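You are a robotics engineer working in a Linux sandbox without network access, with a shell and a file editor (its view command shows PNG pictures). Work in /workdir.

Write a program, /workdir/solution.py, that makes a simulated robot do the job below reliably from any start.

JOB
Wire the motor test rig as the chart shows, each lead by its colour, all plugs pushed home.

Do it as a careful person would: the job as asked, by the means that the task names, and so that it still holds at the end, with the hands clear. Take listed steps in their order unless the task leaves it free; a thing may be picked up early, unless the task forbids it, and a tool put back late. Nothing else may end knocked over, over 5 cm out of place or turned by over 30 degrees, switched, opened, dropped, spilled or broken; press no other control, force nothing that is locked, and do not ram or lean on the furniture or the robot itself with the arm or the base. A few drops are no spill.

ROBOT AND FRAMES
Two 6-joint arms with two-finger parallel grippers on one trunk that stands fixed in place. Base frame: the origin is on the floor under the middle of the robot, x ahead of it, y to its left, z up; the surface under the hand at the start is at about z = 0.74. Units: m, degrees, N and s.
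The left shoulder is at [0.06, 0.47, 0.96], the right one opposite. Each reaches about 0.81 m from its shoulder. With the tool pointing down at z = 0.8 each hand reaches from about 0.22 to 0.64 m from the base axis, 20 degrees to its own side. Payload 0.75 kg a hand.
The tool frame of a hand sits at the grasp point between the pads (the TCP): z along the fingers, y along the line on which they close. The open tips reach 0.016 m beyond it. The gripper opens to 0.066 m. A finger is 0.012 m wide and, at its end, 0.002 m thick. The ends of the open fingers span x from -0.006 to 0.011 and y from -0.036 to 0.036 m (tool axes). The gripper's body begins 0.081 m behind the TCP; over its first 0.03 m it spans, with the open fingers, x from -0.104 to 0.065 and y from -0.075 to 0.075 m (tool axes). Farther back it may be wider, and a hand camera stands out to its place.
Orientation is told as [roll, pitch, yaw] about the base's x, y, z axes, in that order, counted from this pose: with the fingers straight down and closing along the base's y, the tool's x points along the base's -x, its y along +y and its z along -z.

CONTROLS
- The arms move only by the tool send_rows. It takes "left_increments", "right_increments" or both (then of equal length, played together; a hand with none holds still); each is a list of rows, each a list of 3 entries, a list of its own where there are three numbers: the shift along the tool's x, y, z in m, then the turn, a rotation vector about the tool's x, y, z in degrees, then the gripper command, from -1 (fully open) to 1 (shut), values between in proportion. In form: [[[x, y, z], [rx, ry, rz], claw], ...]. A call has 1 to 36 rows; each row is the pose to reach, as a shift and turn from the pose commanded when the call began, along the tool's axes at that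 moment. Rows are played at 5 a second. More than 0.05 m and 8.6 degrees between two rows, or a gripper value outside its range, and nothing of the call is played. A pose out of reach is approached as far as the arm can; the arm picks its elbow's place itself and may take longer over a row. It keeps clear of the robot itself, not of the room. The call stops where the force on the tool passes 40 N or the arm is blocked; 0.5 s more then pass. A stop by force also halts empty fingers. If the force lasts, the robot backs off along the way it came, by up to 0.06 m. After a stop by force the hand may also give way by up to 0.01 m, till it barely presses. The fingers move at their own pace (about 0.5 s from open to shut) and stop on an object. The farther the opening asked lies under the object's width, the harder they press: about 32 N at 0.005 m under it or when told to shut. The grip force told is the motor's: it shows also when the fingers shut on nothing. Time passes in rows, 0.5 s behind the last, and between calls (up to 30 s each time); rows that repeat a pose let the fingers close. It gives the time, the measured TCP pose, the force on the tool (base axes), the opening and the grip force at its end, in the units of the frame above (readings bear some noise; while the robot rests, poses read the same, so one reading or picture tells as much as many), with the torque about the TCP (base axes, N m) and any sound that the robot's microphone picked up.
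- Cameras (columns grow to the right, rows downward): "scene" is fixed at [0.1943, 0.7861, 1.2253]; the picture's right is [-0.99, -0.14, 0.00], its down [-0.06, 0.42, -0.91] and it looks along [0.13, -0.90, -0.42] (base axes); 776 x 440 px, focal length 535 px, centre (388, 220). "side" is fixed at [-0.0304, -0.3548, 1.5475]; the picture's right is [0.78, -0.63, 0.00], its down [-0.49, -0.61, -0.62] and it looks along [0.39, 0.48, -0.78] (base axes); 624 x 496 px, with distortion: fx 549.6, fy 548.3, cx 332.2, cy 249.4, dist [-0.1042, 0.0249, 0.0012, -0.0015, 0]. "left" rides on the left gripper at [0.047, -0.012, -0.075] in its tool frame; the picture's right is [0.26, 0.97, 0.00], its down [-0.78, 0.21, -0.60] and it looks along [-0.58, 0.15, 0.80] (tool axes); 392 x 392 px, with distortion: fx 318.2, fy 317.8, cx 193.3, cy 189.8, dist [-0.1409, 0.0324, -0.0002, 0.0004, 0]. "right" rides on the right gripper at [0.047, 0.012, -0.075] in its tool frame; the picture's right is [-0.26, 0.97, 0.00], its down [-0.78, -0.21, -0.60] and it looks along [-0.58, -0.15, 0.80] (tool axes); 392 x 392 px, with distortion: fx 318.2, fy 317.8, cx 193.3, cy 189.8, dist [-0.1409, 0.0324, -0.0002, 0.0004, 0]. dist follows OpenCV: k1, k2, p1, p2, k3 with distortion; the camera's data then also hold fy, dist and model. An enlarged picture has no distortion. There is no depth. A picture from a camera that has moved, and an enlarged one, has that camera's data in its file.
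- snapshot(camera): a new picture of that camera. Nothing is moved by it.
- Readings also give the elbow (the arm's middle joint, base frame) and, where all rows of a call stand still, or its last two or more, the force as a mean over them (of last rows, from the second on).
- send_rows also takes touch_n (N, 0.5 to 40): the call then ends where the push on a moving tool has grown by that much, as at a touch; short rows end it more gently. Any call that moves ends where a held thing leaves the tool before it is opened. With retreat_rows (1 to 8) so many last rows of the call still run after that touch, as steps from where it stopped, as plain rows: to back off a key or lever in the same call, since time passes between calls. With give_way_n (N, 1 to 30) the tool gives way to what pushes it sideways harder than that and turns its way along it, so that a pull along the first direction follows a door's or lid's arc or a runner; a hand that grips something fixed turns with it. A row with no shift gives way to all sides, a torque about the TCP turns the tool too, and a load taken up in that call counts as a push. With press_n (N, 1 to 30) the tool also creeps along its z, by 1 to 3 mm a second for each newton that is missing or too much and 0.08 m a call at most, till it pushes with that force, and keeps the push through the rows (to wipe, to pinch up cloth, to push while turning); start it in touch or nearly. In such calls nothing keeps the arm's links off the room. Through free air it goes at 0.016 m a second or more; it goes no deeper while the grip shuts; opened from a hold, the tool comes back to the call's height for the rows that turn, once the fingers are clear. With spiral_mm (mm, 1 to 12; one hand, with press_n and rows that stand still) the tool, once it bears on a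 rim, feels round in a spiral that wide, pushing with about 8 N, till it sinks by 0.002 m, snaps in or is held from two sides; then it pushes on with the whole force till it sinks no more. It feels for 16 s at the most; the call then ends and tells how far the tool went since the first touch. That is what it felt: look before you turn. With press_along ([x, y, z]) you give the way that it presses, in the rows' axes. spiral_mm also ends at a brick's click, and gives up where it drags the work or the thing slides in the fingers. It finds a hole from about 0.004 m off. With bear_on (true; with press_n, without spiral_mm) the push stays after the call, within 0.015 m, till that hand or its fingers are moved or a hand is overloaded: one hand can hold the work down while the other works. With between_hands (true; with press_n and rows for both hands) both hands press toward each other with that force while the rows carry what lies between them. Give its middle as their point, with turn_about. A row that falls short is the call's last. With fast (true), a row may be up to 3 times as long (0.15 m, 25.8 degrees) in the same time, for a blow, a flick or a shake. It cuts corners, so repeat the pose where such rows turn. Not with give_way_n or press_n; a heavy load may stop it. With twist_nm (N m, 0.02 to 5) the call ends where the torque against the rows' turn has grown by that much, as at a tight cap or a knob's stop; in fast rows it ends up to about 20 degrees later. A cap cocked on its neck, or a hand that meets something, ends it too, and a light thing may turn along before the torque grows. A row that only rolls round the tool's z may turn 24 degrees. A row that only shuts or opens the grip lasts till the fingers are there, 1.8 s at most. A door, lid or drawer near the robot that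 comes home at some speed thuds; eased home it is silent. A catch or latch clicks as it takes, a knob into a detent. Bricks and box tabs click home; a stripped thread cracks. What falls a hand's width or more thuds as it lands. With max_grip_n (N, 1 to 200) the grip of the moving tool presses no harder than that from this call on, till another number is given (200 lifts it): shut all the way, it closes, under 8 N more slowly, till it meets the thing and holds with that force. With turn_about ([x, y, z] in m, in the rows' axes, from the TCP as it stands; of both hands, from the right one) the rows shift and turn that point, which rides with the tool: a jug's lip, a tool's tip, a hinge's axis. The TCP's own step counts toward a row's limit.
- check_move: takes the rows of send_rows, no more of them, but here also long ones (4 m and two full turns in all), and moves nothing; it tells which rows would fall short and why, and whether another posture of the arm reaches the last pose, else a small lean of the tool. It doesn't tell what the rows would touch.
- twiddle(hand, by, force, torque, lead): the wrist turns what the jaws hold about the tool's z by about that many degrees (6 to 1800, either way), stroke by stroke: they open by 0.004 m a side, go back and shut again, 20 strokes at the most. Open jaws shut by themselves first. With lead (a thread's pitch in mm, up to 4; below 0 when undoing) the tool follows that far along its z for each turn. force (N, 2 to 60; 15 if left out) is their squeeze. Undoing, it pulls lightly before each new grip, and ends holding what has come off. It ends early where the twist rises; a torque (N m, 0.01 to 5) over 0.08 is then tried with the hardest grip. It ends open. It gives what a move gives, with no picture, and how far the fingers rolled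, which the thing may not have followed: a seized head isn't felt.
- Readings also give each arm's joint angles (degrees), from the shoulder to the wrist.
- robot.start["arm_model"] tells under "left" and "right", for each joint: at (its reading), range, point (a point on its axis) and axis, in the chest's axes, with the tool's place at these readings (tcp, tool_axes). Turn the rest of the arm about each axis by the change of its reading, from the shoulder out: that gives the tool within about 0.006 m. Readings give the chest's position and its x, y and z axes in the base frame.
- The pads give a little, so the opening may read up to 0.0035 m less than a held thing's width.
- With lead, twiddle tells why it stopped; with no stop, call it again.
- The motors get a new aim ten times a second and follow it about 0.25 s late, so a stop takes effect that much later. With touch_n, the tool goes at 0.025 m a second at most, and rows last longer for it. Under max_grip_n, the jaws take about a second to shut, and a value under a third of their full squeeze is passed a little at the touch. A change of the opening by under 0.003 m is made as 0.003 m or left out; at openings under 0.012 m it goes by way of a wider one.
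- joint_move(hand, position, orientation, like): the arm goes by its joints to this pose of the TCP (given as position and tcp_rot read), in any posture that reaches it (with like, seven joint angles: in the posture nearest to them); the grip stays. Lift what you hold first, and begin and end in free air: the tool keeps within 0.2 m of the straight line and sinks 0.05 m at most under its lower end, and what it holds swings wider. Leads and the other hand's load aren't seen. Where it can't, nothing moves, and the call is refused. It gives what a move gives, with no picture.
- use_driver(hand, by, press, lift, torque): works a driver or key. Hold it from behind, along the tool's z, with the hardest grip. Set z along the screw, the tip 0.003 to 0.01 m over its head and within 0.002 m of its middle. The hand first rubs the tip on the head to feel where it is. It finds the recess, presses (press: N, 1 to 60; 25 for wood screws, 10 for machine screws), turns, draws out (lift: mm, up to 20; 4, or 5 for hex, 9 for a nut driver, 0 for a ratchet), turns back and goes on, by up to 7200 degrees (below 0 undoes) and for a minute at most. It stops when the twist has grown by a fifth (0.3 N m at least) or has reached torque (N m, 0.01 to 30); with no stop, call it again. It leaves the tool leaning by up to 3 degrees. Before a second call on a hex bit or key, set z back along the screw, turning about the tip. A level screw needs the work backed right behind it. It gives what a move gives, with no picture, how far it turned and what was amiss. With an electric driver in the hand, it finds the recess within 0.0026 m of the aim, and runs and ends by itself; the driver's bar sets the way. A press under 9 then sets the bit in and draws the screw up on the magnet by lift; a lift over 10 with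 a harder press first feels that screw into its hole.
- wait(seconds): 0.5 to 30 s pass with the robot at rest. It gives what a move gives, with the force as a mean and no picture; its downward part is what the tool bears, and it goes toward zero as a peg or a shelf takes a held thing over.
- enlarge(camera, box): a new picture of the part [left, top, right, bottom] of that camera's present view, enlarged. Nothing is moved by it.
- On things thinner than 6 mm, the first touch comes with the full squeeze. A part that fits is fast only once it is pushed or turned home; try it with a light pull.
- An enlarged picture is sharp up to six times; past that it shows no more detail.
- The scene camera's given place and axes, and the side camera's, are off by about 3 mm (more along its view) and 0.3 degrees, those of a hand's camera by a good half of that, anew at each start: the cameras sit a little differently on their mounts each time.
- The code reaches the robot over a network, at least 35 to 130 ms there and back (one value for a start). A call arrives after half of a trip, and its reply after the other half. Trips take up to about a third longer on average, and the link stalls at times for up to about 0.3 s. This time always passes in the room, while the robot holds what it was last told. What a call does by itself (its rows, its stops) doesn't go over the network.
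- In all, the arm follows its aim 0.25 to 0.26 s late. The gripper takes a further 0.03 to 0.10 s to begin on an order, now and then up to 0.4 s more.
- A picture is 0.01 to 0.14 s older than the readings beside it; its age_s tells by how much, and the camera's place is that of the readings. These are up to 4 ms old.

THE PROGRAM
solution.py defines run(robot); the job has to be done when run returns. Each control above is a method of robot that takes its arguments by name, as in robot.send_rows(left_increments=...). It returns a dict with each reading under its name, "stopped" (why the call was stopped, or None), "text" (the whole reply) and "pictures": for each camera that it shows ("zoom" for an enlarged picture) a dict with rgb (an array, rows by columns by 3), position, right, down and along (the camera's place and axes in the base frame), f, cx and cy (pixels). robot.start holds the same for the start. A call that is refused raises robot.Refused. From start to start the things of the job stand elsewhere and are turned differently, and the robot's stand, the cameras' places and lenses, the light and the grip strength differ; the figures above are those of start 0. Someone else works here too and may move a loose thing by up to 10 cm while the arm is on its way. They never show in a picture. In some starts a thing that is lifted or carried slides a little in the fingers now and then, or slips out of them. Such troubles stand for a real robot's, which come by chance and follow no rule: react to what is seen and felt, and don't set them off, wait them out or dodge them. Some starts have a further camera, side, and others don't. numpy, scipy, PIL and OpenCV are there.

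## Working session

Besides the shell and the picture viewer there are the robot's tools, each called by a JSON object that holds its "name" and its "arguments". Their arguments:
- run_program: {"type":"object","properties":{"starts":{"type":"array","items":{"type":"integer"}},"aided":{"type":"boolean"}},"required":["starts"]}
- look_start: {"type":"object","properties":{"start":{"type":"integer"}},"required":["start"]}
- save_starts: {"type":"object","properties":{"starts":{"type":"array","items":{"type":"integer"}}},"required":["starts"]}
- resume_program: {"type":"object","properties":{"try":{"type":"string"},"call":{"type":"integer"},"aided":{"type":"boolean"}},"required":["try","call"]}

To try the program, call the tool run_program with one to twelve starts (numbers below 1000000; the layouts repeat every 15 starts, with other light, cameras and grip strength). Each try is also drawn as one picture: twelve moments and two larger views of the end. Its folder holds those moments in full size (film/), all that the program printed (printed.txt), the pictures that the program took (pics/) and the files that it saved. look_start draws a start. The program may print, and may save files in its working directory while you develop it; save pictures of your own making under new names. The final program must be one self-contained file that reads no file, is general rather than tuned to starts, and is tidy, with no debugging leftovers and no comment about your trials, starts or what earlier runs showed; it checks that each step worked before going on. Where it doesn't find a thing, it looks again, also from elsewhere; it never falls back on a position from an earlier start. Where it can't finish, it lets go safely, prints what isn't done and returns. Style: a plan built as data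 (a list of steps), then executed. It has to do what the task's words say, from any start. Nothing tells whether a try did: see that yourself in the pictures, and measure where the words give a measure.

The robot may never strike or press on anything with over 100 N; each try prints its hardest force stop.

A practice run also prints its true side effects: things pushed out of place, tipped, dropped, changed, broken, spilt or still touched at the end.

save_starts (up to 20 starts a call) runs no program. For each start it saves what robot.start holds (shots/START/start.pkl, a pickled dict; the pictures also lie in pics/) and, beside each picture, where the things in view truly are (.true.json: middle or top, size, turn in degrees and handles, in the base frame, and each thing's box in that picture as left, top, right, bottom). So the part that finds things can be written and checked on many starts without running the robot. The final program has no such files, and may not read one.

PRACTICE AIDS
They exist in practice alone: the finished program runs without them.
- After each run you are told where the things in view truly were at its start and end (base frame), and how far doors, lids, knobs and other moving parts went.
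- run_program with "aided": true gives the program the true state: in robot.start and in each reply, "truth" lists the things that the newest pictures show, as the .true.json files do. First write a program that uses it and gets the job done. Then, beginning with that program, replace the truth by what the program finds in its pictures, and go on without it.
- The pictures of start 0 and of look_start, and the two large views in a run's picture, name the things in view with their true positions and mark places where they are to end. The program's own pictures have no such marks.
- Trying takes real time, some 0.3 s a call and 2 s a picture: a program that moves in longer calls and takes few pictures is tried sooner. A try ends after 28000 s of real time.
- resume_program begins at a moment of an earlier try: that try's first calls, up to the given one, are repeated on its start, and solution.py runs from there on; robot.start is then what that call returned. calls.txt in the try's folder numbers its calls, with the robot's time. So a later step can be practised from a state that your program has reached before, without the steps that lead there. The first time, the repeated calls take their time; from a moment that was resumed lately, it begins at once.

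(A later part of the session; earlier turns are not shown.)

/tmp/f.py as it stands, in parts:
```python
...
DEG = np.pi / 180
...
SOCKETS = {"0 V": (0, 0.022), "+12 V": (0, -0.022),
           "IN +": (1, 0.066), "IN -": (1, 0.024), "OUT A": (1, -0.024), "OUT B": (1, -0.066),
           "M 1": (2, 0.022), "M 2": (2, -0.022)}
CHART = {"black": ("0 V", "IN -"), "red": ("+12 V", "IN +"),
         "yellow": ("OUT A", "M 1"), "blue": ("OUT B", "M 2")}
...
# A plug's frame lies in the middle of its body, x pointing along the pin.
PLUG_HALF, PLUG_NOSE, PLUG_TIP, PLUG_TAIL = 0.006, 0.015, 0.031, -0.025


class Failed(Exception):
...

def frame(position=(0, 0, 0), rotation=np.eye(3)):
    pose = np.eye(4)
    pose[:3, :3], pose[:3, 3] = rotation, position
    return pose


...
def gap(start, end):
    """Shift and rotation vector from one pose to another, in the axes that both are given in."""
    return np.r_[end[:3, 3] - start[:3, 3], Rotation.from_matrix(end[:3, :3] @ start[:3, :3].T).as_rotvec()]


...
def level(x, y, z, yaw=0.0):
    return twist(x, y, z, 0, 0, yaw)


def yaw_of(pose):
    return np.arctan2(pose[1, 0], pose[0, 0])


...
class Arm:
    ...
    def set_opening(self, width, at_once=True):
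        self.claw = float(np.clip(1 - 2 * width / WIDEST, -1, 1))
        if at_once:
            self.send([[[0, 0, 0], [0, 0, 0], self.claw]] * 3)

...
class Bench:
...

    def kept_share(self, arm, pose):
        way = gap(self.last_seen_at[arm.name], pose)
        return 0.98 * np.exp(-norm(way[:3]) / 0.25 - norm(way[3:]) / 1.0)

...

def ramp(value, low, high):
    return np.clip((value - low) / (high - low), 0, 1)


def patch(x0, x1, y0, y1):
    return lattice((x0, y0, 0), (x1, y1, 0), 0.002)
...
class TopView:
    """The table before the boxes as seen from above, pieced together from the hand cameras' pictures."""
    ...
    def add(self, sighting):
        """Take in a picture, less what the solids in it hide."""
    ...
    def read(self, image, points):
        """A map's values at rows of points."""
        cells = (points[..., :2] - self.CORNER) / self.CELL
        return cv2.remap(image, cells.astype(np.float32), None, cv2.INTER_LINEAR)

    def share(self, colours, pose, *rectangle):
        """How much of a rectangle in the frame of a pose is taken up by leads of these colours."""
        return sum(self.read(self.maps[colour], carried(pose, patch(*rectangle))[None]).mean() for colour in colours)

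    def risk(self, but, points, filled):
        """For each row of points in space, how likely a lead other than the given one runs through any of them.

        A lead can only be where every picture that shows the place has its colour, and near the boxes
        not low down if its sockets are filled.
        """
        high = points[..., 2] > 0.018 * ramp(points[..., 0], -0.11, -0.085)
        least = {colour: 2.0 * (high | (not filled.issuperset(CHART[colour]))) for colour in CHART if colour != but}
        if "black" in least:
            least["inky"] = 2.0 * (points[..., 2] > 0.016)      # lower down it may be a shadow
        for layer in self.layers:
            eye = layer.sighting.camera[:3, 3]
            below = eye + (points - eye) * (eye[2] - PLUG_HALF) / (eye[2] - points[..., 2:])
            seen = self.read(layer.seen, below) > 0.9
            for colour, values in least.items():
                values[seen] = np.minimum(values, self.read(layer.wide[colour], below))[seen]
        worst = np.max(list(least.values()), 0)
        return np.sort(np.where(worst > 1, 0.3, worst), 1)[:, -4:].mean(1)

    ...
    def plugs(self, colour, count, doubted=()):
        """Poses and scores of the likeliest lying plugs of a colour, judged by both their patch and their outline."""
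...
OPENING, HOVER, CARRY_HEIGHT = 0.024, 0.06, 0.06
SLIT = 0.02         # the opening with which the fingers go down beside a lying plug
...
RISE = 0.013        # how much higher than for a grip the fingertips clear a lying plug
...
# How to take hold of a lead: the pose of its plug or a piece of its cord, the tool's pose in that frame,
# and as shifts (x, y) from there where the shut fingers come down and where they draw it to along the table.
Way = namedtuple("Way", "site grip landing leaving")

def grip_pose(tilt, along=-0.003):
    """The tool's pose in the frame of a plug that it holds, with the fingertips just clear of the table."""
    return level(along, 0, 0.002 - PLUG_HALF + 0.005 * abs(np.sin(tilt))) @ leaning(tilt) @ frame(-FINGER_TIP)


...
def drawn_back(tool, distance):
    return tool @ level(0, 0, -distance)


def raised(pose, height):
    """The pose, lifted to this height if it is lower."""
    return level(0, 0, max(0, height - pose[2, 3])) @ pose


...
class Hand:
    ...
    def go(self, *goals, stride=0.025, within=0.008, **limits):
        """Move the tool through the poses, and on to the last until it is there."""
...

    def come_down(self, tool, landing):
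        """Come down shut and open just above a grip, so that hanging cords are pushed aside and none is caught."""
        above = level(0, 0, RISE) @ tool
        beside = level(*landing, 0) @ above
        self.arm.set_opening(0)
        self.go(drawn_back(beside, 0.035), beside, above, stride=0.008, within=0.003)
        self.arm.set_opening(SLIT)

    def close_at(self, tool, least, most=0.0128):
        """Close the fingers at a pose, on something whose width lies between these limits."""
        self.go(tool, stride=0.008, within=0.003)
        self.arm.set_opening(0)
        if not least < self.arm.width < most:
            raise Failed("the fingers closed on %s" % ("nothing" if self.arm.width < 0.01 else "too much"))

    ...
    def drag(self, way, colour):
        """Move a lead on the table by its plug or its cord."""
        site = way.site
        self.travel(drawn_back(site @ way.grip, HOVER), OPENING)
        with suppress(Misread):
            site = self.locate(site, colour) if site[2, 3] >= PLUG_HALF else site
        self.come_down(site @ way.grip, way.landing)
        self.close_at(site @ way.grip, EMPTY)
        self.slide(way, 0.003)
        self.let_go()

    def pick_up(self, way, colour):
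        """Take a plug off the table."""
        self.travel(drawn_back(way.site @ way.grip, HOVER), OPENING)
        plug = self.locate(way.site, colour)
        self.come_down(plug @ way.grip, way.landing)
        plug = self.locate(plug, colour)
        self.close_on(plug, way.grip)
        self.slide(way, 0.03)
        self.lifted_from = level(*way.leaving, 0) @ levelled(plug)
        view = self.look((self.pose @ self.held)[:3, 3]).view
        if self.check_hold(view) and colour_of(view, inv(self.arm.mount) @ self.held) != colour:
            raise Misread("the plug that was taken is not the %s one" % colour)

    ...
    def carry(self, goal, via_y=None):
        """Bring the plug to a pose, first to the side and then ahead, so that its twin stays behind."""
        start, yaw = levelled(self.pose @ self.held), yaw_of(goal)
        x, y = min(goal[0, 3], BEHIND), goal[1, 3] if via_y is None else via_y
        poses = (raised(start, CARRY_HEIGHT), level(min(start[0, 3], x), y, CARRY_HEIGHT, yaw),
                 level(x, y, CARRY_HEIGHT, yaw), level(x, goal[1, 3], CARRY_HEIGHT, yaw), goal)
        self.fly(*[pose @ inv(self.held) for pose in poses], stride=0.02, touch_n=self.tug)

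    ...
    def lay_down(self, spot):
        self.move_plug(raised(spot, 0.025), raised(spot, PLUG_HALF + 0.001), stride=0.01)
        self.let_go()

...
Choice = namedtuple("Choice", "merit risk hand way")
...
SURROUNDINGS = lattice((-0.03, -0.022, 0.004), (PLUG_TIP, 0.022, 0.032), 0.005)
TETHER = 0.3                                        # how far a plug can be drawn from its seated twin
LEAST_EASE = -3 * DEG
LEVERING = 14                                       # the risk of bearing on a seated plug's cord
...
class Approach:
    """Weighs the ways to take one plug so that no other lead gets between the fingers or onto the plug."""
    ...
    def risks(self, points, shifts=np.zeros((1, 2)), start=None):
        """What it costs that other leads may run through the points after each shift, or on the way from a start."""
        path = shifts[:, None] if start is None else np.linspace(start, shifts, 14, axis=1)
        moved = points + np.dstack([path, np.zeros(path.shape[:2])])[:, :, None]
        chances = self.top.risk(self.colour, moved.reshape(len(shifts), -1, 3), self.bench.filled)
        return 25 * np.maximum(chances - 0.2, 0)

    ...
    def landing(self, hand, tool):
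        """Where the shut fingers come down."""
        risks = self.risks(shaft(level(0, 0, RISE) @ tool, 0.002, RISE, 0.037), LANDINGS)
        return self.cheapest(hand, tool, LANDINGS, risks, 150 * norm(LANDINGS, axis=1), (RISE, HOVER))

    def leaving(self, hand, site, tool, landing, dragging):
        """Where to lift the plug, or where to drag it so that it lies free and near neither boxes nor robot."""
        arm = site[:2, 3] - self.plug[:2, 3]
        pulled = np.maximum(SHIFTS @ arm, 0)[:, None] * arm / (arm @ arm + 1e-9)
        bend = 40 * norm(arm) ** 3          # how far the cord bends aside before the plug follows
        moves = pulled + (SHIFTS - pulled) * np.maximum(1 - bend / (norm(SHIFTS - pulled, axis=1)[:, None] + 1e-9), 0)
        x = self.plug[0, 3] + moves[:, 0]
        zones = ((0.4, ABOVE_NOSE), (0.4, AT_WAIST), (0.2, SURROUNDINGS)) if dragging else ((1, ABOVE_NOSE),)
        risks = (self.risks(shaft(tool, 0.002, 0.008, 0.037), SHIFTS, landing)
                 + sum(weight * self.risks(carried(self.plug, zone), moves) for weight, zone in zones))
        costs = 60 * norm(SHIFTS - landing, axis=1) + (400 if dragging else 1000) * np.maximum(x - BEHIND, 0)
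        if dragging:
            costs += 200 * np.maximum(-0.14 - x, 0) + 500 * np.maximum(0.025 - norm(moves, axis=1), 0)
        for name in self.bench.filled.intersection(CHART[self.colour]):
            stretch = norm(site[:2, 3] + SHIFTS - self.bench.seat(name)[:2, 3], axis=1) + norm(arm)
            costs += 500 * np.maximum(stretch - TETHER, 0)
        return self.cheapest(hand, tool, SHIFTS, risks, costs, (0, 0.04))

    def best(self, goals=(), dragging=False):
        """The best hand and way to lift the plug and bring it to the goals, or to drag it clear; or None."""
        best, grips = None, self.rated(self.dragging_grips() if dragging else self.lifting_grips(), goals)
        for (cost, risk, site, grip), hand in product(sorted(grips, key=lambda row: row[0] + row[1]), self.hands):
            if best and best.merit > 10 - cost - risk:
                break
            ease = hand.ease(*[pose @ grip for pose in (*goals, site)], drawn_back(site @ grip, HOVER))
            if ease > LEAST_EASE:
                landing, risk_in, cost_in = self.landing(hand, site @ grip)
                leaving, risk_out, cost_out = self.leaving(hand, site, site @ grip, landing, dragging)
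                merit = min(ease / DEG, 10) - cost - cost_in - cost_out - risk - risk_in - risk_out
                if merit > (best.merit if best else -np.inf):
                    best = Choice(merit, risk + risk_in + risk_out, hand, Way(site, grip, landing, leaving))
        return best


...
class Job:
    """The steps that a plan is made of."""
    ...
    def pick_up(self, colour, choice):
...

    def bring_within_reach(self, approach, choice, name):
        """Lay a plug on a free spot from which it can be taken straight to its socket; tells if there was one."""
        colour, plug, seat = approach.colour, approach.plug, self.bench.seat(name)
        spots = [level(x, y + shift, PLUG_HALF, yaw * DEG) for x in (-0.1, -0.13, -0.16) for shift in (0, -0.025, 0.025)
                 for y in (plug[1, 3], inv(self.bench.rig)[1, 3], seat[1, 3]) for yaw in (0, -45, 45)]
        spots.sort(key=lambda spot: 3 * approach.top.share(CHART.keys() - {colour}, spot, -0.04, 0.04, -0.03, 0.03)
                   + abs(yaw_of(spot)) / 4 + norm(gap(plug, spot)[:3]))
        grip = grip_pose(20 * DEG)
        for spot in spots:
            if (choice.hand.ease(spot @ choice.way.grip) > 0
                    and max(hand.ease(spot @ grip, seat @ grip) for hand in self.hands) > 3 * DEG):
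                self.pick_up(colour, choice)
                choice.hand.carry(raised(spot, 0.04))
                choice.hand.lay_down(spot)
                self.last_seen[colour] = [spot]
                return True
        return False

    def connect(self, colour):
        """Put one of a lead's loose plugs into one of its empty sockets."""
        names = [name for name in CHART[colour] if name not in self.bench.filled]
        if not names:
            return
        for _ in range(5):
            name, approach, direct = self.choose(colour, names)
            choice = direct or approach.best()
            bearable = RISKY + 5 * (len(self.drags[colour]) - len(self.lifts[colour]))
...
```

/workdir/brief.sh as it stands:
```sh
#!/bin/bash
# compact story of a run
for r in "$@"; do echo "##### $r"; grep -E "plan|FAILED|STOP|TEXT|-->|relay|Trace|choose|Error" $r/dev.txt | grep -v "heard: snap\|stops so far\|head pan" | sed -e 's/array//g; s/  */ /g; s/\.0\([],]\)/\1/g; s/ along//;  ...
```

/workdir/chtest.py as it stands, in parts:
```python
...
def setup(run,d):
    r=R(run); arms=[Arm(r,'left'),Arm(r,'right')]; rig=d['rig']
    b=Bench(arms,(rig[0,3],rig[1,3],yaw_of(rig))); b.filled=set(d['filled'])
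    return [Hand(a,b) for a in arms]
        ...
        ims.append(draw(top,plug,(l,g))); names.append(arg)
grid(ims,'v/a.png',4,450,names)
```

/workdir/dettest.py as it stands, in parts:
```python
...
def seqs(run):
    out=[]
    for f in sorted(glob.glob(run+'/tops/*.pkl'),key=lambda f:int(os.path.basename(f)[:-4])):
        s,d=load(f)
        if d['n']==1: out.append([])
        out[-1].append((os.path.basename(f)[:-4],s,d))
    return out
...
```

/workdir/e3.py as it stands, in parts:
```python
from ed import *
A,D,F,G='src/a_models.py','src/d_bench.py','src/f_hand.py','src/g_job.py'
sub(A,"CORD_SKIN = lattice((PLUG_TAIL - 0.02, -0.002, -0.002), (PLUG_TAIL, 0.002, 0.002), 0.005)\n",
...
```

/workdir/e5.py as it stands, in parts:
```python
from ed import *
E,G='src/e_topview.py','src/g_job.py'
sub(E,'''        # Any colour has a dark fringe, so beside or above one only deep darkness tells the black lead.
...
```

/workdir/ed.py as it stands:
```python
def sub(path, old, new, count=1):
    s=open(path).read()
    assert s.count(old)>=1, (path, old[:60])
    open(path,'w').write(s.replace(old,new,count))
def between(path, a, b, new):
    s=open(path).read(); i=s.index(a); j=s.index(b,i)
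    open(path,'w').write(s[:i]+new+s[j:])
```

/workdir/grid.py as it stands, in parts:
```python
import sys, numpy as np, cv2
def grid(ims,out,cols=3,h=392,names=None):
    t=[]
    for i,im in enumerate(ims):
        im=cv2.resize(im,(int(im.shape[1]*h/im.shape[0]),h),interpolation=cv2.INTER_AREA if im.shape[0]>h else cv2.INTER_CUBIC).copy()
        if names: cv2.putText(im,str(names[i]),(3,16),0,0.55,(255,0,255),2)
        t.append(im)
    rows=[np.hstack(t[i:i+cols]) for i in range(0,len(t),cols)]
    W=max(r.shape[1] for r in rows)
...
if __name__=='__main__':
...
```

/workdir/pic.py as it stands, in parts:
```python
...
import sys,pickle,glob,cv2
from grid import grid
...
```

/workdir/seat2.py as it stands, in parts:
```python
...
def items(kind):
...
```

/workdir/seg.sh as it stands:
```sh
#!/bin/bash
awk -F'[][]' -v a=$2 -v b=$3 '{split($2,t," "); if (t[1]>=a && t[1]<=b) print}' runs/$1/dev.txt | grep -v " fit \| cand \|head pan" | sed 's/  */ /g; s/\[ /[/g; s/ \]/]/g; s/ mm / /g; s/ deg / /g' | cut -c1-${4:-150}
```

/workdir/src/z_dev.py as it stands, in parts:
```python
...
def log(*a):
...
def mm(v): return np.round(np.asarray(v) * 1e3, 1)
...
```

```bash
cd /workdir && sed -i "s/grid(ims,'v\/a.png',4,450,names)/grid(ims,'v\/a.png',4,380,names)/" chtest.py && python3 chtest.py 027_start127:275:blue 027_start127:495:blue 027_start133:195:black 2>&1 | cut -c1-150 | grep choose | sed 's/\.0\([],]\)/\1/g'; ./seg.sh 027_start133 195 200 150;  ./seg.sh 027_start143 188 212 110 | grep -v " go \|press"
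```

```text
027_start127:275:blue choose  [-82.4   3.9] -76 ('-22.7 r[22.3, 0.5, 0.2] left tilt 30 along -8', [-8, 8], [-60, 36])
027_start127:275:blue choose drag [-82.4   3.9] -76 ('-26.4 r[24, 0, 4] left tilt 20 along -39', [0, -8], [-36, -12])
027_start127:275:blue choose  [-129.5  -12.3] -72 ('-2.1 r[6.7, 0, 0] left tilt 30 along -8', [0, 0], [12, 12])
027_start127:275:blue choose drag [-129.5  -12.3] -72 ('3.6 r[0, 0, 0] right tilt -25 along -39', [0, 0], [0, 48])
027_start127:495:blue choose  [-81.1  53.7] 89 ('-58.5 r[16.4, 0, 20] right tilt 25 along 2', [-8, 0], [-48, -12])
027_start127:495:blue choose drag [-81.1  53.7] 89 ('-12.6 r[14, 0, 0] right tilt 25 along -39', [-8, 0], [-60, -24])
027_start133:195:black choose  [-141.4   34.4] 59 ('2.7 r[0.9, 0, 0] right tilt 20 along -3', [0, 0], [0, 0])
027_start133:195:black choose drag [-141.4   34.4] 59 ('3.4 r[0, 0, 0] right tilt 10 along -39', [0, 0], [12, -72])
[195 342s] choose [-141.5 34.5] 59 ('-12.1 r[0.0, 0.0, 0.0] left tilt 10 along -3', [0.0, 0.0], [0.0, 0.0])
[195 342s] --> 0 V
[197 351s] go left [-148.4 22.9 79.2] miss [-3. -10.1 14.3] [-2.1 -0.5 -0.2] [68. 61. 40. -13. 86. 125.] [-2.5 6.8 1.]
[197 351s] FAILED connect ['black'] the left hand is held up
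[199 354s] go left [-150. 21.8 123.8] miss [-3.5 0.9 -0.5] [-0. 0.4 0.] [69. 65. 21. -14. 101. 124.] [-2. 5.5 -0.2]
[200 358s] === connect black ['0 V']
[190 295s] held 0.93 [-0.1 -0. 0.1] [-0.1 0.1 0.1] 
[190 295s] tip [-15.3 -0.6 -0.3] [-0.2 0.2 0.] True True
[193 297s] held 0.89 [-0. -0.1 0.] [-0.1 -0.1 -0.2] 
[193 297s] tip [-3.6 0.1 -0.8] [-0.2 0. -0.1] True True
[207 317s] held 0.83 [-5.2 -0. -0.9] [-0.4 1.9 0.3] 
[207 317s] no snap [11.4 0.1 -0.4] [-0.1 1.9 0.3] deg
[210 320s] held 0.87 [-0.1 0. 0.3] [-0.1 -0.8 0.] 
[210 320s] tip [-24.1 1. 0.8] [-0.1 -0.7 0.4] True True
[210 320s] FAILED connect ['black'] the plug sits badly in the fingers
```

View /workdir/v/a.png

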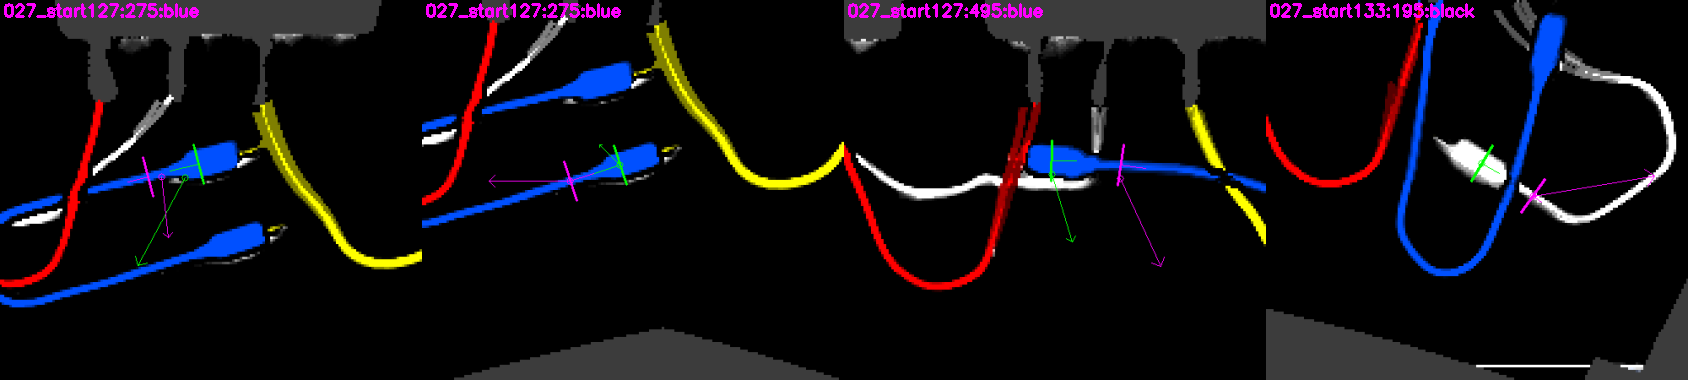

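```bash
cd /workdir && cat > ell.py <<'EOF'
from dettest import *
Y=dict(zip(SOCKETS,(.227,.183,.066,.024,-.024,-.066,-.183,-.227))); R={c:[] for c in CHART}
for run in sys.argv[1:]:
    for seq in seqs(run)[3:]:
        n,s,d=seq[0]; top=TopView(); top.add(s)
        for c in CHART:
            if set(CHART[c])<=d['filled']:
                m=(top.maps[c]>.8).astype(np.uint8); k,lab,st,_=cv2.connectedComponentsWithStats(m)
                P=top.points[np.isin(lab,[i for i in range(1,k) if st[i,-1]>120])]
                if len(P): R[c].append(max(sum(norm(P[:,:2]-(-.015,Y[q]),axis=1) for q in CHART[c])))
for c,r in R.items(): print(c,len(r),np.round(np.percentile(r,[50,75,90,100]),3) if r else '')
EOF
python3 ell.py runs/027_start143 runs/027_start127 runs/027_start133 runs/026_start131 runs/026_start121
```

```text
black 7 [0.629 0.648 0.668 0.689]
red 23 [0.307 0.307 0.309 0.31 ]
yellow 14 [0.307 0.307 0.307 0.307]
blue 2 [0.278 0.289 0.297 0.301]
```

```bash
cd /workdir && cat > e6.py <<'EOF'
from ed import *
A,D,E,G='src/a_models.py','src/d_bench.py','src/e_topview.py','src/g_job.py'
between(E,"    def risk(","        for layer in self.layers:\n            eye",'''    def risk(self, but, points, bench):
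        """For each row of points in space, how likely a lead other than the given one runs through any of them.

        A lead can only be where every picture that shows the place has its colour.
        """
        least = {colour: 2.0 * bench.may_run_through(colour, points) for colour in CHART if colour != but}
        if "black" in least:
            least["inky"] = least["black"] * (points[..., 2] > 0.016)       # lower down it may be a shadow
''')
sub(D,"    def kept_share(",'''    def may_run_through(self, colour, points):
        """Where a lead can be: once wired, only within its length of its sockets, and near them not low down."""
        length = sum(norm(points - self.seat(name)[:3, 3], axis=-1) for name in CHART[colour])
        high = points[..., 2] > 0.018 * ramp(points[..., 0], -0.11, -0.085)
        return (length < LEAD_LENGTH + 0.025) & high | (not self.filled.issuperset(CHART[colour]))

    def kept_share(''')
sub(E,'''def ramp(value, low, high):
    return np.clip((value - low) / (high - low), 0, 1)


''','')
sub(A,"def frame(position",'''def ramp(value, low, high):
    return np.clip((value - low) / (high - low), 0, 1)


def frame(position''')
sub(A,"PLUG_HALF, PLUG_NOSE, PLUG_TIP, PLUG_TAIL = 0.006, 0.015, 0.031, -0.025\n","PLUG_HALF, PLUG_NOSE, PLUG_TIP, PLUG_TAIL = 0.006, 0.015, 0.031, -0.025\nLEAD_LENGTH = 0.31      # from the middle of one plug to that of its twin\n")
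sub(G,"TETHER = 0.3                                        # how far a plug can be drawn from its seated twin\n","")
sub(G,"np.maximum(stretch - TETHER, 0)","np.maximum(stretch - LEAD_LENGTH + 0.01, 0)")
sub(G,"-1, 3), self.bench.filled)","-1, 3), self.bench)")
between(G,"    def bring_within_reach(","    def connect(",'''    def bring_within_reach(self, approach, choice, name):
        """Lay a plug on a free spot from which it is easier to take to its socket; tells whether there was one."""
        colour, plug, seat, grip = approach.colour, approach.plug, self.bench.seat(name), grip_pose(20 * DEG)
        spots = [level(x, y + shift, PLUG_HALF, yaw * DEG) for x in (-0.1, -0.13, -0.16) for shift in (0, -0.025, 0.025)
                 for y in (plug[1, 3], inv(self.bench.rig)[1, 3], seat[1, 3]) for yaw in (0, -45, 45)]

        def worth(spot):
            rest = level(*spot[:3, 3], (yaw_of(spot) + yaw_of(plug)) / 2)       # the cord turns it back half way
            ease = max(hand.ease(rest @ grip, seat @ grip) for hand in self.hands)
            clutter = approach.top.share(CHART.keys() - {colour}, rest, -0.04, 0.04, -0.03, 0.03)
            return 5 * min(ease, 5 * DEG) - 3 * clutter - norm(gap(plug, spot)[:3])

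        spot = max((spot for spot in spots if choice.hand.ease(spot @ choice.way.grip) > 0), key=worth, default=None)
        if spot is not None:
            log("relay to", mm(spot[:3, 3]), yaw_of(spot) / DEG, worth(spot))  # dev
            self.pick_up(colour, choice)
            choice.hand.carry(raised(spot, 0.04))
            choice.hand.lay_down(spot)
            self.last_seen[colour] = [spot]
        return spot is not None

''')
EOF
python3 e6.py && ./build.sh /dev/null && grep -v '# dev$' lib.py > /tmp/f.py; python3 undef.py /tmp/f.py | tr '\n' ' '; awk 'length>120' /tmp/f.py
cat > reltest.py <<'EOF'
import sys
args=sys.argv[1:]; sys.argv=sys.argv[:1]
exec(open('chtest.py').read().split("ims=[];names=[]")[0])
class Stop(Exception): pass
for arg in args:
    run,call,c,name=arg.split(':'); run='runs/'+run
    seq=[q for q in seqs(run) if any(int(n)==int(call) for n,_,_ in q)][0]
    top=TopView()
    for n,s,d in seq: top.add(s)
    hands=setup(run,d); builtins.log=lambda *x:print(arg,*x) if x[0] in('choose','relay to') else None
    job=Job.__new__(Job); job.hands=hands; job.bench=hands[0].bench
    def stop(*a): raise Stop
    job.pick_up=stop
    for plug,sc in top.plugs(c,2):
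        a=Approach(hands,top,c,plug,[]); seat=job.bench.seat(name); a.best([seat,seat@level(-.05,0,0)]); ch=a.best()
        try: ch and job.bring_within_reach(a,ch,name)
        except Stop: pass
EOF
python3 reltest.py "027_start127:275:blue:M 2" "027_start127:315:blue:M 2" "027_start127:388:blue:M 2" 2>&1 | cut -c17-140 | sed 's/\.0\([],]\)/\1/g'
```

```text
undefined {} once [] attr once set() long [] :blue:M 2 choose  [-82.4   3.9] -76 None
:blue:M 2 choose  [-82.4   3.9] -76 ('-22.7 r[22.3, 0.5, 0.2] left tilt 30 along -8', [-8, 8], [-60, 36])
:blue:M 2 relay to [-160.   -15.7    6. ] 0.0 0.33664479911385753
:blue:M 2 choose  [-129.5  -12.3] -72 ('-10.0 r[0, 0, 0] right tilt 10 along -3', [0, 0], [-12, -12])
:blue:M 2 choose  [-129.5  -12.3] -72 ('6.8 r[0, 0, 0] left tilt 30 along -3', [0, 0], [12, 12])
:blue:M 2 relay to [-130.   -12.3    6. ] 0.0 0.3973158482301888
:blue:M 2 choose  [-128.5   32.6] -84 None
:blue:M 2 choose  [-128.5   32.6] -84 ('6.2 r[0, 0, 0] left tilt 30 along -3', [0, 0], [0, 0])
:blue:M 2 relay to [-160.   -15.7    6. ] 0.0 0.37858347892844235
:blue:M 2 choose  [-88.3  41.7] -95 None
:blue:M 2 choose  [-88.3  41.7] -95 ('-27.4 r[24, 0, 0.8] left tilt 20 along 2', [-16, 8], [-36, 12])
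:blue:M 2 relay to [-160.   -15.7    6. ] 0.0 0.3444511695463213
:blue:M 2 choose  [-46.1  39.4] -54 None
:blue:M 2 choose  [-46.1  39.4] -54 None
:blue:M 2 choose  [-132.3   38.5] -59 None
:blue:M 2 choose  [-132.3   38.5] -59 ('7.9 r[0, 0, 0] left tilt 25 along -3', [0, 0], [0, 0])
:blue:M 2 relay to [-160.    38.5    6. ] 45.00000000000001 0.3985702203286805
```

```bash
cd /workdir && cp solution.py v/solution_028.py
```

```text
(no output)
```

{"name": "run_program", "arguments": {"starts": [142,135,138,139,140]}}

```text
start 142: the program ran to its end; ended at 932 s after 525 calls; force stops 0; side effects: none; picture: runs/028_start142/film.png
truly, at the start (base frame, m): black test lead middle [0.327, 0.051, 0.743]; black banana plug middle [0.411, 0.104, 0.746], turned -74.0 degrees; black banana plug middle [0.425, 0.052, 0.746], turned -73.0 degrees; red test lead middle [0.319, 0.209, 0.743]; red banana plug middle [0.417, 0.223, 0.746], turned -98.0 degrees; red banana plug middle [0.41, 0.171, 0.746], turned -98.0 degrees; yellow test lead middle [0.317, -0.251, 0.743]; yellow banana plug middle [0.402, -0.2, 0.746], turned -75.0 degrees; yellow banana plug middle [0.416, -0.25, 0.746], turned -75.0 degrees; blue test lead middle [0.343, 0.013, 0.744]; blue banana plug middle [0.439, -0.016, 0.746], turned -123.0 degrees; blue banana plug middle [0.409, -0.059, 0.746], turned -120.0 degrees; wiring chart middle [0.705, -0.032, 0.873], turned -92.0 degrees
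truly, at the end (base frame, m): black test lead middle [0.426, 0.115, 0.757]; black banana plug middle [0.5, 0.217, 0.774], turned -89.0 degrees; black banana plug middle [0.5, 0.014, 0.774], turned -90.0 degrees; red test lead middle [0.409, 0.114, 0.758]; red banana plug middle [0.5, 0.173, 0.774], turned -90.0 degrees; red banana plug middle [0.5, 0.056, 0.774], turned -90.0 degrees; yellow test lead middle [0.415, -0.113, 0.757]; yellow banana plug middle [0.5, -0.034, 0.774], turned -90.0 degrees; yellow banana plug middle [0.5, -0.193, 0.774], turned -90.0 degrees; blue test lead middle [0.416, -0.151, 0.759]; capacitor block middle [0.412, -0.55, 0.766], turned -90.0 degrees; transistor block middle [0.482, -0.498, 0.766], turned -90.0 degrees; lamp block middle [0.412, -0.602, 0.768], turned -90.0 degrees; block holder middle [0.447, -0.55, 0.748], turned -90.0 degrees; yellow resistor block middle [0.482, -0.602, 0.765], turned -90.0 degrees
Step connect black: the black plug is not where it was seen.
Step connect blue: the fingers closed on nothing.
Step connect blue: the fingers closed on nothing.
Step connect blue: the fingers closed on nothing.
Step connect blue: the fingers closed on nothing.

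start 135: the program ran to its end; ended at 622 s after 390 calls; force stops 0; side effects: none; picture: runs/028_start135/film.png
truly, at the start (base frame, m): black test lead middle [0.238, 0.042, 0.743]; black banana plug middle [0.322, 0.092, 0.746], turned -74.0 degrees; black banana plug middle [0.337, 0.042, 0.746], turned -74.0 degrees; red test lead middle [0.239, 0.265, 0.743]; red banana plug middle [0.336, 0.282, 0.746], turned -95.0 degrees; red banana plug middle [0.332, 0.23, 0.746], turned -95.0 degrees; yellow test lead middle [0.269, -0.193, 0.743]; yellow banana plug middle [0.351, -0.138, 0.746], turned -71.0 degrees; yellow banana plug middle [0.367, -0.187, 0.746], turned -71.0 degrees; blue test lead middle [0.29, -0.096, 0.743]; blue banana plug middle [0.36, -0.026, 0.746], turned -61.0 degrees; blue banana plug middle [0.386, -0.072, 0.746], turned -61.0 degrees; wiring chart middle [0.668, 0.005, 0.873], turned -90.0 degrees; blue resistor block middle [0.362, -0.448, 0.765], turned -90.0 degrees; transistor block middle [0.432, -0.448, 0.766], turned -90.0 degrees
truly, at the end (base frame, m): black test lead middle [0.375, 0.167, 0.76]; black banana plug middle [0.45, 0.267, 0.774], turned -90.0 degrees; black banana plug middle [0.45, 0.064, 0.774], turned -90.0 degrees; red test lead middle [0.36, 0.163, 0.759]; red banana plug middle [0.45, 0.223, 0.774], turned -90.0 degrees; red banana plug middle [0.45, 0.106, 0.774], turned -90.0 degrees; yellow test lead middle [0.367, -0.073, 0.76]; yellow banana plug middle [0.45, 0.016, 0.774], turned -89.0 degrees; yellow banana plug middle [0.45, -0.143, 0.774], turned -90.0 degrees; blue test lead middle [0.366, -0.097, 0.758]; blue banana plug middle [0.45, -0.026, 0.774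], turned -90.0 degrees; blue banana plug middle [0.45, -0.187, 0.774], turned -90.0 degrees; blue resistor block middle [0.362, -0.448, 0.765], turned -90.0 degrees; capacitor block middle [0.362, -0.5, 0.766], turned -90.0 degrees; transistor block middle [0.432, -0.448, 0.766], turned -90.0 degrees; lamp block middle [0.362, -0.552, 0.768], turned -90.0 degrees

start 138: the program ran to its end; ended at 683 s after 429 calls; force stops 0; side effects: none; picture: runs/028_start138/film.png
truly, at the start (base frame, m): black test lead middle [0.334, 0.071, 0.743]; black banana plug middle [0.424, 0.11, 0.746], turned -82.0 degrees; black banana plug middle [0.431, 0.059, 0.746], turned -82.0 degrees; red test lead middle [0.269, 0.16, 0.743]; red banana plug middle [0.34, 0.229, 0.746], turned -61.0 degrees; red banana plug middle [0.365, 0.184, 0.746], turned -61.0 degrees; yellow test lead middle [0.334, -0.19, 0.743]; yellow banana plug middle [0.43, -0.166, 0.746], turned -92.0 degrees; yellow banana plug middle [0.428, -0.218, 0.746], turned -92.0 degrees; blue test lead middle [0.257, -0.05, 0.743]; blue banana plug middle [0.356, -0.049, 0.746], turned -104.0 degrees; blue banana plug middle [0.343, -0.099, 0.746], turned -104.0 degrees; wiring chart middle [0.654, -0.072, 0.873], turned -92.0 degrees; blue resistor block middle [0.362, -0.498, 0.765], turned -90.0 degrees; transistor block middle [0.432, -0.498, 0.766], turned -90.0 degrees
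truly, at the end (base frame, m): black test lead middle [0.375, 0.115, 0.761]; black banana plug middle [0.45, 0.217, 0.774], turned -90.0 degrees; black banana plug middle [0.45, 0.014, 0.774], turned -90.0 degrees; red test lead middle [0.36, 0.113, 0.759]; red banana plug middle [0.45, 0.173, 0.774], turned -90.0 degrees; red banana plug middle [0.45, 0.056, 0.774], turned -90.0 degrees; yellow test lead middle [0.37, -0.122, 0.76]; yellow banana plug middle [0.45, -0.034, 0.774], turned -90.0 degrees; yellow banana plug middle [0.45, -0.193, 0.774], turned -90.0 degrees; blue test lead middle [0.365, -0.153, 0.76]; blue banana plug middle [0.45, -0.076, 0.774], turned -90.0 degrees; blue banana plug middle [0.45, -0.237, 0.774], turned -90.0 degrees; blue resistor block middle [0.362, -0.498, 0.765], turned -90.0 degrees; capacitor block middle [0.362, -0.55, 0.766], turned -90.0 degrees; transistor block middle [0.432, -0.498, 0.766], turned -90.0 degrees; block holder middle [0.397, -0.55, 0.748], turned -90.0 degrees

start 139: the program ran to its end; ended at 650 s after 413 calls; force stops 0; side effects: none; picture: runs/028_start139/film.png
truly, at the start (base frame, m): black test lead middle [0.253, 0.118, 0.743]; black banana plug middle [0.352, 0.124, 0.746], turned -102.0 degrees; black banana plug middle [0.341, 0.073, 0.746], turned -102.0 degrees; red test lead middle [0.339, 0.166, 0.743]; red banana plug middle [0.437, 0.179, 0.746], turned -98.0 degrees; red banana plug middle [0.43, 0.127, 0.746], turned -98.0 degrees; yellow test lead middle [0.336, -0.23, 0.743]; yellow banana plug middle [0.408, -0.161, 0.746], turned -61.0 degrees; yellow banana plug middle [0.433, -0.207, 0.746], turned -61.0 degrees; blue test lead middle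 [0.32, 0.009, 0.743]; blue banana plug middle [0.418, -0.003, 0.746], turned -112.0 degrees; blue banana plug middle [0.398, -0.051, 0.746], turned -112.0 degrees; wiring chart middle [0.654, 0.027, 0.873], turned -96.0 degrees; transistor block middle [0.432, -0.448, 0.766], turned -90.0 degrees
truly, at the end (base frame, m): black test lead middle [0.374, 0.164, 0.765]; black banana plug middle [0.45, 0.267, 0.774], turned -89.0 degrees; black banana plug middle [0.45, 0.064, 0.774], turned -90.0 degrees; red test lead middle [0.36, 0.168, 0.757]; red banana plug middle [0.45, 0.223, 0.774], turned -90.0 degrees; red banana plug middle [0.45, 0.106, 0.774], turned -90.0 degrees; yellow test lead middle [0.364, -0.07, 0.761]; yellow banana plug middle [0.45, 0.016, 0.774], turned -90.0 degrees; yellow banana plug middle [0.45, -0.143, 0.774], turned -90.0 degrees; blue test lead middle [0.369, -0.098, 0.759]; blue banana plug middle [0.45, -0.026, 0.774], turned -90.0 degrees; blue banana plug middle [0.45, -0.187, 0.774], turned -90.0 degrees; blue resistor block middle [0.362, -0.448, 0.765], turned -90.0 degrees; capacitor block middle [0.362, -0.5, 0.766], turned -90.0 degrees; transistor block middle [0.432, -0.448, 0.766], turned -90.0 degrees; lamp block middle [0.362, -0.552, 0.768], turned -90.0 degrees
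Step connect black: the left hand is held up.

start 140: the program ran to its end; ended at 586 s after 396 calls; force stops 0; side effects: none; picture: runs/028_start140/film.png
truly, at the start (base frame, m): black test lead middle [0.276, 0.104, 0.743]; black banana plug middle [0.342, 0.176, 0.746], turned -57.0 degrees; black banana plug middle [0.37, 0.133, 0.746], turned -57.0 degrees; red test lead middle [0.296, 0.279, 0.743]; red banana plug middle [0.374, 0.34, 0.746], turned -67.0 degrees; red banana plug middle [0.394, 0.292, 0.746], turned -67.0 degrees; yellow test lead middle [0.276, -0.077, 0.743]; yellow banana plug middle [0.357, -0.02, 0.746], turned -70.0 degrees; yellow banana plug middle [0.375, -0.069, 0.746], turned -70.0 degrees; blue test lead middle [0.335, 0.0, 0.745]; blue banana plug middle [0.423, 0.045, 0.746], turned -83.0 degrees; blue banana plug middle [0.43, -0.006, 0.746], turned -83.0 degrees; wiring chart middle [0.651, 0.084, 0.873], turned -84.0 degrees
truly, at the end (base frame, m): black test lead middle [0.374, 0.266, 0.765]; black banana plug middle [0.45, 0.367, 0.774], turned -90.0 degrees; black banana plug middle [0.45, 0.164, 0.774], turned -90.0 degrees; red test lead middle [0.36, 0.264, 0.758]; red banana plug middle [0.45, 0.323, 0.774], turned -90.0 degrees; red banana plug middle [0.45, 0.206, 0.774], turned -90.0 degrees; yellow test lead middle [0.364, 0.036, 0.759]; yellow banana plug middle [0.45, 0.116, 0.774], turned -90.0 degrees; yellow banana plug middle [0.45, -0.043, 0.774], turned -90.0 degrees; blue test lead middle [0.366, -0.009, 0.758]; blue banana plug middle [0.45, 0.074, 0.774], turned -90.0 degrees; blue banana plug middle [0.45, -0.087, 0.774], turned -90.0 degrees; capacitor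 block middle [0.362, -0.4, 0.766], turned -90.0 degrees; blue resistor block middle [0.362, -0.348, 0.765], turned -90.0 degrees; lamp block middle [0.362, -0.452, 0.768], turned -90.0 degrees; block holder middle [0.397, -0.4, 0.748], turned -90.0 degrees
```

```bash
cd /workdir && ./brief.sh runs/028_start142 | cut -c1-110 | tail -22; grep "seated" runs/028_start142/dev.txt | cut -c14-90 | head -3; ./brief.sh runs/028_start139 | grep -B2 FAILED; python3 -c "
import cv2
a=cv2.imread('runs/028_start142/film.png'); print(a.shape); h=a.shape[0]; cv2.imwrite('v/a.png',cv2.resize(a[int(h*.55):],None,fx=.8,fy=.8,interpolation=cv2.INTER_AREA))"
```

```text
[103] [-65. 56.9] -41 3.0 left 30 -3 [0 0] [-12 0] --> IN -
[144] [-97.5 233.9] -8 6.4 left 25 -3 [0 0] [0 12]
[144] [-105.4 182.2] -9 -6.5 r[7.5 0 0] left 30 -8 [0 0] [-24 24] --> IN +
[202] [-112.1 211.4] 53 8.7 r[0.6 0 0] left 30 -3 --> +12 V
[239] [-111.7 -190. ] 16 4.8 right 25 -3
[239] [ -99.6 -241.4] 14 5.4 right 15 -3 --> OUT A
[273] [-116.6 -188.4] -65 3.7 right 30 -3 --> M 1
[314] [-81.2 3. ] -76 None
[314] [-127.9 -13.7] -72 -14.4 right 10 -3 [0 0] [-24 0] --> M 2
[361] [-70.6 57.5] 79 -50.9 r[14 0 20] right 25 2 [-16 0] [-60 -24]
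[361] drag [-70.6 57.5] 79 -6.8 r[0 0 1.9] right 10 -53 [0 0] [-72 -24]
[368] FAILED connect [blue] the fingers closed on nothing
[378] [-70.4 56.1] 76 -49.6 r[24 0 20] right 30 -3 [-16 8] [-60 -24]
[378] drag [-70.4 56.1] 76 -13.8 r[14 0 0] right 25 -39 [0 -8] [-48 -48]
[385] FAILED connect [blue] the fingers closed on nothing
[394] [-72.2 56.7] 83 -53.7 r[14 0.7 20] right 25 2 [-16 0] [-60 -12]
[394] drag [-72.2 56.7] 83 -7.6 right 10 -53 [0 0] [-72 -24]
[404] FAILED connect [blue] the fingers closed on nothing
[447] [-70.2 56. ] 78 -47.8 r[14 0 20] right 20 -3 [-8 0] [-60 -24]
[447] drag [-70.2 56. ] 78 -15.1 r[14 0 0] right 35 -39 [-16 0] [-72 -24]
[454] FAILED connect [blue] the fingers closed on nothing
[463] [-88. 34.2] 85 -25.2 r[22.3 0 0] right 30 -8 [0 -8] [-36 -36] --> OUT B
  seated M 2 0.96 [-0.6  0.3 -0. ] mm [ 0.4  0.7 -0.6] deg blue 
  seated M 1 1.00 [-0.3  0.1  0. ] mm [ 0.8 -0.2 -0.1] deg yellow 
  seated OUT B 0.11 [-0.3  0.   0. ] mm [ 0.   0.1 -0. ] deg blue 
[ 42] [-113.6 85.2] -11 -26.0 r[20 0 0] left 25 -3
[ 42] [-124.3 34. ] -12 7.0 left 25 -3 --> IN -
[ 52] FAILED connect [black] the left hand is held up
(1000, 1280, 3)
```

View /workdir/v/a.png

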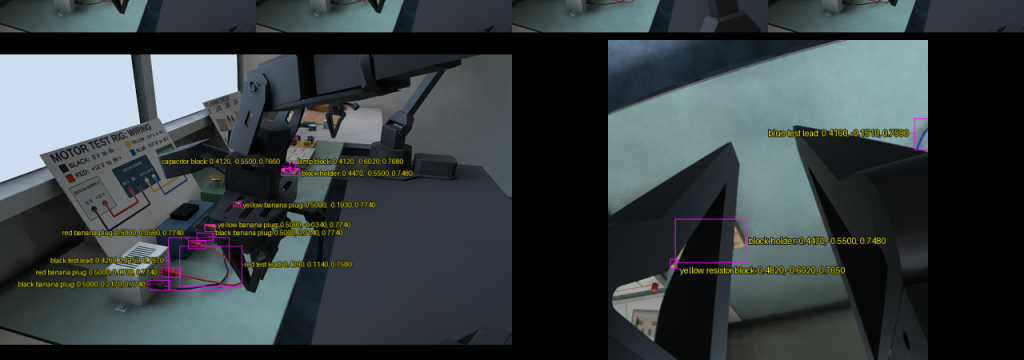

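```bash
cd /workdir && grep "seated" runs/028_start142/dev.txt | cut -c1-90 | head -5; ./seg.sh 028_start142 362 368 140; ./seg.sh 028_start139 48 52 140; python3 - <<'EOF'
import glob,cv2,re,subprocess
from grid import grid
calls=[int(re.match(r'\[ *(\d+)',l)[1]) for l in open('runs/028_start142/dev.txt') if 'seated' in l][:4]
ims=[cv2.imread(sorted(glob.glob('runs/028_start142/fits/%03d_*plug.jpg'%c))[0]) for c in (calls[0],calls[2],calls[3])]
subprocess.run('python3 pic.py runs/028_start142 354 361 4 330',shell=True)
grid(ims+[cv2.imread('v/a.png')[:330]],'v/a.png',4,300)
EOF
```

```text
[409   726s]   seated M 2 0.96 [-0.6  0.3 -0. ] mm [ 0.4  0.7 -0.6] deg blue 
[412   729s]   seated M 1 1.00 [-0.3  0.1  0. ] mm [ 0.8 -0.2 -0.1] deg yellow 
[415   733s]   seated OUT B 0.11 [-0.3  0.   0. ] mm [ 0.   0.1 -0. ] deg blue 
[418   736s]   seated OUT B 0.20 [-0.3  0.   0. ] mm [-1.   0.2 -0.1] deg blue 
[422   742s]   seated OUT B 0.20 [-0.6 -0.1 -0. ] mm [0.5 0.  0.2] deg blue 
[362 613s] go right [-80.5 -5.1 77.2] miss [1.2 -1.1 5.3] [0.3 -0.3 -0.3] [50. 52. 57. 4. 63. -34.] [-0.5 0.8 0.3]
[364 616s] go right [-79.1 5.2 31.1] miss [-1.2 6.2 4.1] [0.6 -0.3 0.4] [50. 57. 55. 3. 59. -34.] [-3.2 -3.7 0.3]
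[365 617s] go right [-79.1 5.2 31.1] miss [-1.5 0.4 2.1] [0. -0.2 0.2] [50. 58. 53. 4. 60. -34.] [-3.3 -4.6 1.9]
[367 620s] go right [-79.1 5.2 18.1] miss [-0.7 0.7 0.4] [0.2 0.1 0.2] [51. 59. 54. 3. 58. -34.] [-0.7 -2.4 9.8]
[368 622s] width 0.0
[368 622s] FAILED connect ['blue'] the fingers closed on nothing
[48 76s] go left [-130.4 36.3 32.5] miss [1.9 2.2 -0.2] [0.3 0. 0.5] [64. 35. 103. -40. 31. 87.] [-2. 3.1 2.4]
[51 77s] lying 0.91 [1.7 1.8 0.9] [0. 0. 0.4] z 5.6 
[52 79s] go left [-128.7 38.1 20.4] miss [0.3 6.2 -11.2] [1. 0.8 0.5] [64. 35. 103. -42. 31. 90.] [-5.5 2.3 17.3]
[52 79s] FAILED connect ['black'] the left hand is held up
191 191
```

View /workdir/v/a.png

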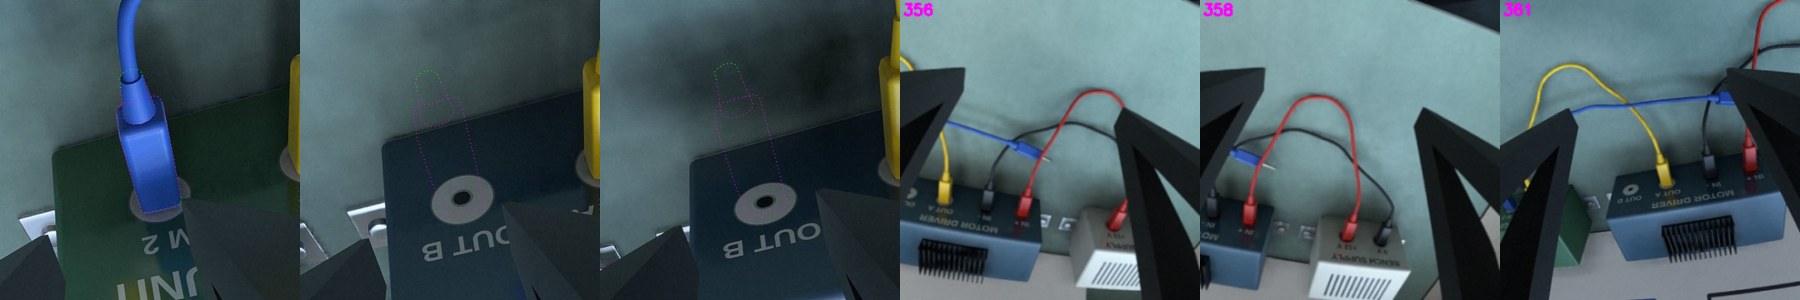

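```bash
cd /workdir && grep "seated" runs/028_start142/dev.txt | cut -c1-90 | tail -8 | head -3; cat > e7.py <<'EOF'
from ed import *
F,G='src/f_hand.py','src/g_job.py'
sub(F,'''# and as shifts (x, y) from there where the shut fingers come down and where they draw it to along the table.
Way = namedtuple("Way", "site grip landing leaving")''','''# as shifts (x, y) from there where the fingers come down and where they draw it to along the table,
# and whether they come down open, which catches a cord that hangs in the air.
Way = namedtuple("Way", "site grip landing leaving astride")''')
between(F,"    def come_down(","    def close_at(",'''    def come_down(self, site, way):
        """Come down to just above a grip; as a rule shut, so that hanging cords are pushed aside and none is caught."""
        above = level(0, 0, RISE) @ site @ way.grip
        beside = level(*way.landing, 0) @ above
        self.arm.set_opening(OPENING if way.astride else 0)
        self.go(drawn_back(beside, 0.035), beside, above, stride=0.008, within=0.003)
        self.arm.set_opening(SLIT)

''')
sub(F,"self.come_down(site @ way.grip, way.landing)","self.come_down(site, way)")
sub(F,"self.come_down(plug @ way.grip, way.landing)","self.come_down(plug, way)")
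sub(G,'''                    best = Choice(merit, risk + risk_in + risk_out, hand, Way(site, grip, landing, leaving))
''','''                    astride = site is not self.plug and risk + risk_in < 2
                    best = Choice(merit, risk + risk_in + risk_out, hand, Way(site, grip, landing, leaving, astride))
''')
sub(G,'"""Where the shut fingers come down."""','"""Where the fingers come down."""')
EOF
python3 e7.py && ./build.sh /dev/null && grep -v '# dev$' lib.py > /tmp/f.py; python3 undef.py /tmp/f.py | tr '\n' ' '; awk 'length>120' /tmp/f.py; cp solution.py v/solution_029.py
```

```text
[500   893s]   seated M 2 0.94 [-0.6  0.2 -0.1] mm [ 2.1  0.4 -0.3] deg blue 
[503   896s]   seated M 1 0.98 [-0.4  0.1  0. ] mm [ 0.6 -0.4 -0.1] deg yellow 
[506   900s]   seated OUT B 0.97 [-0.1  0.1 -0. ] mm [ 0.2 -0.1 -0.4] deg blue 
undefined {} once [] attr once set() long [] 
```

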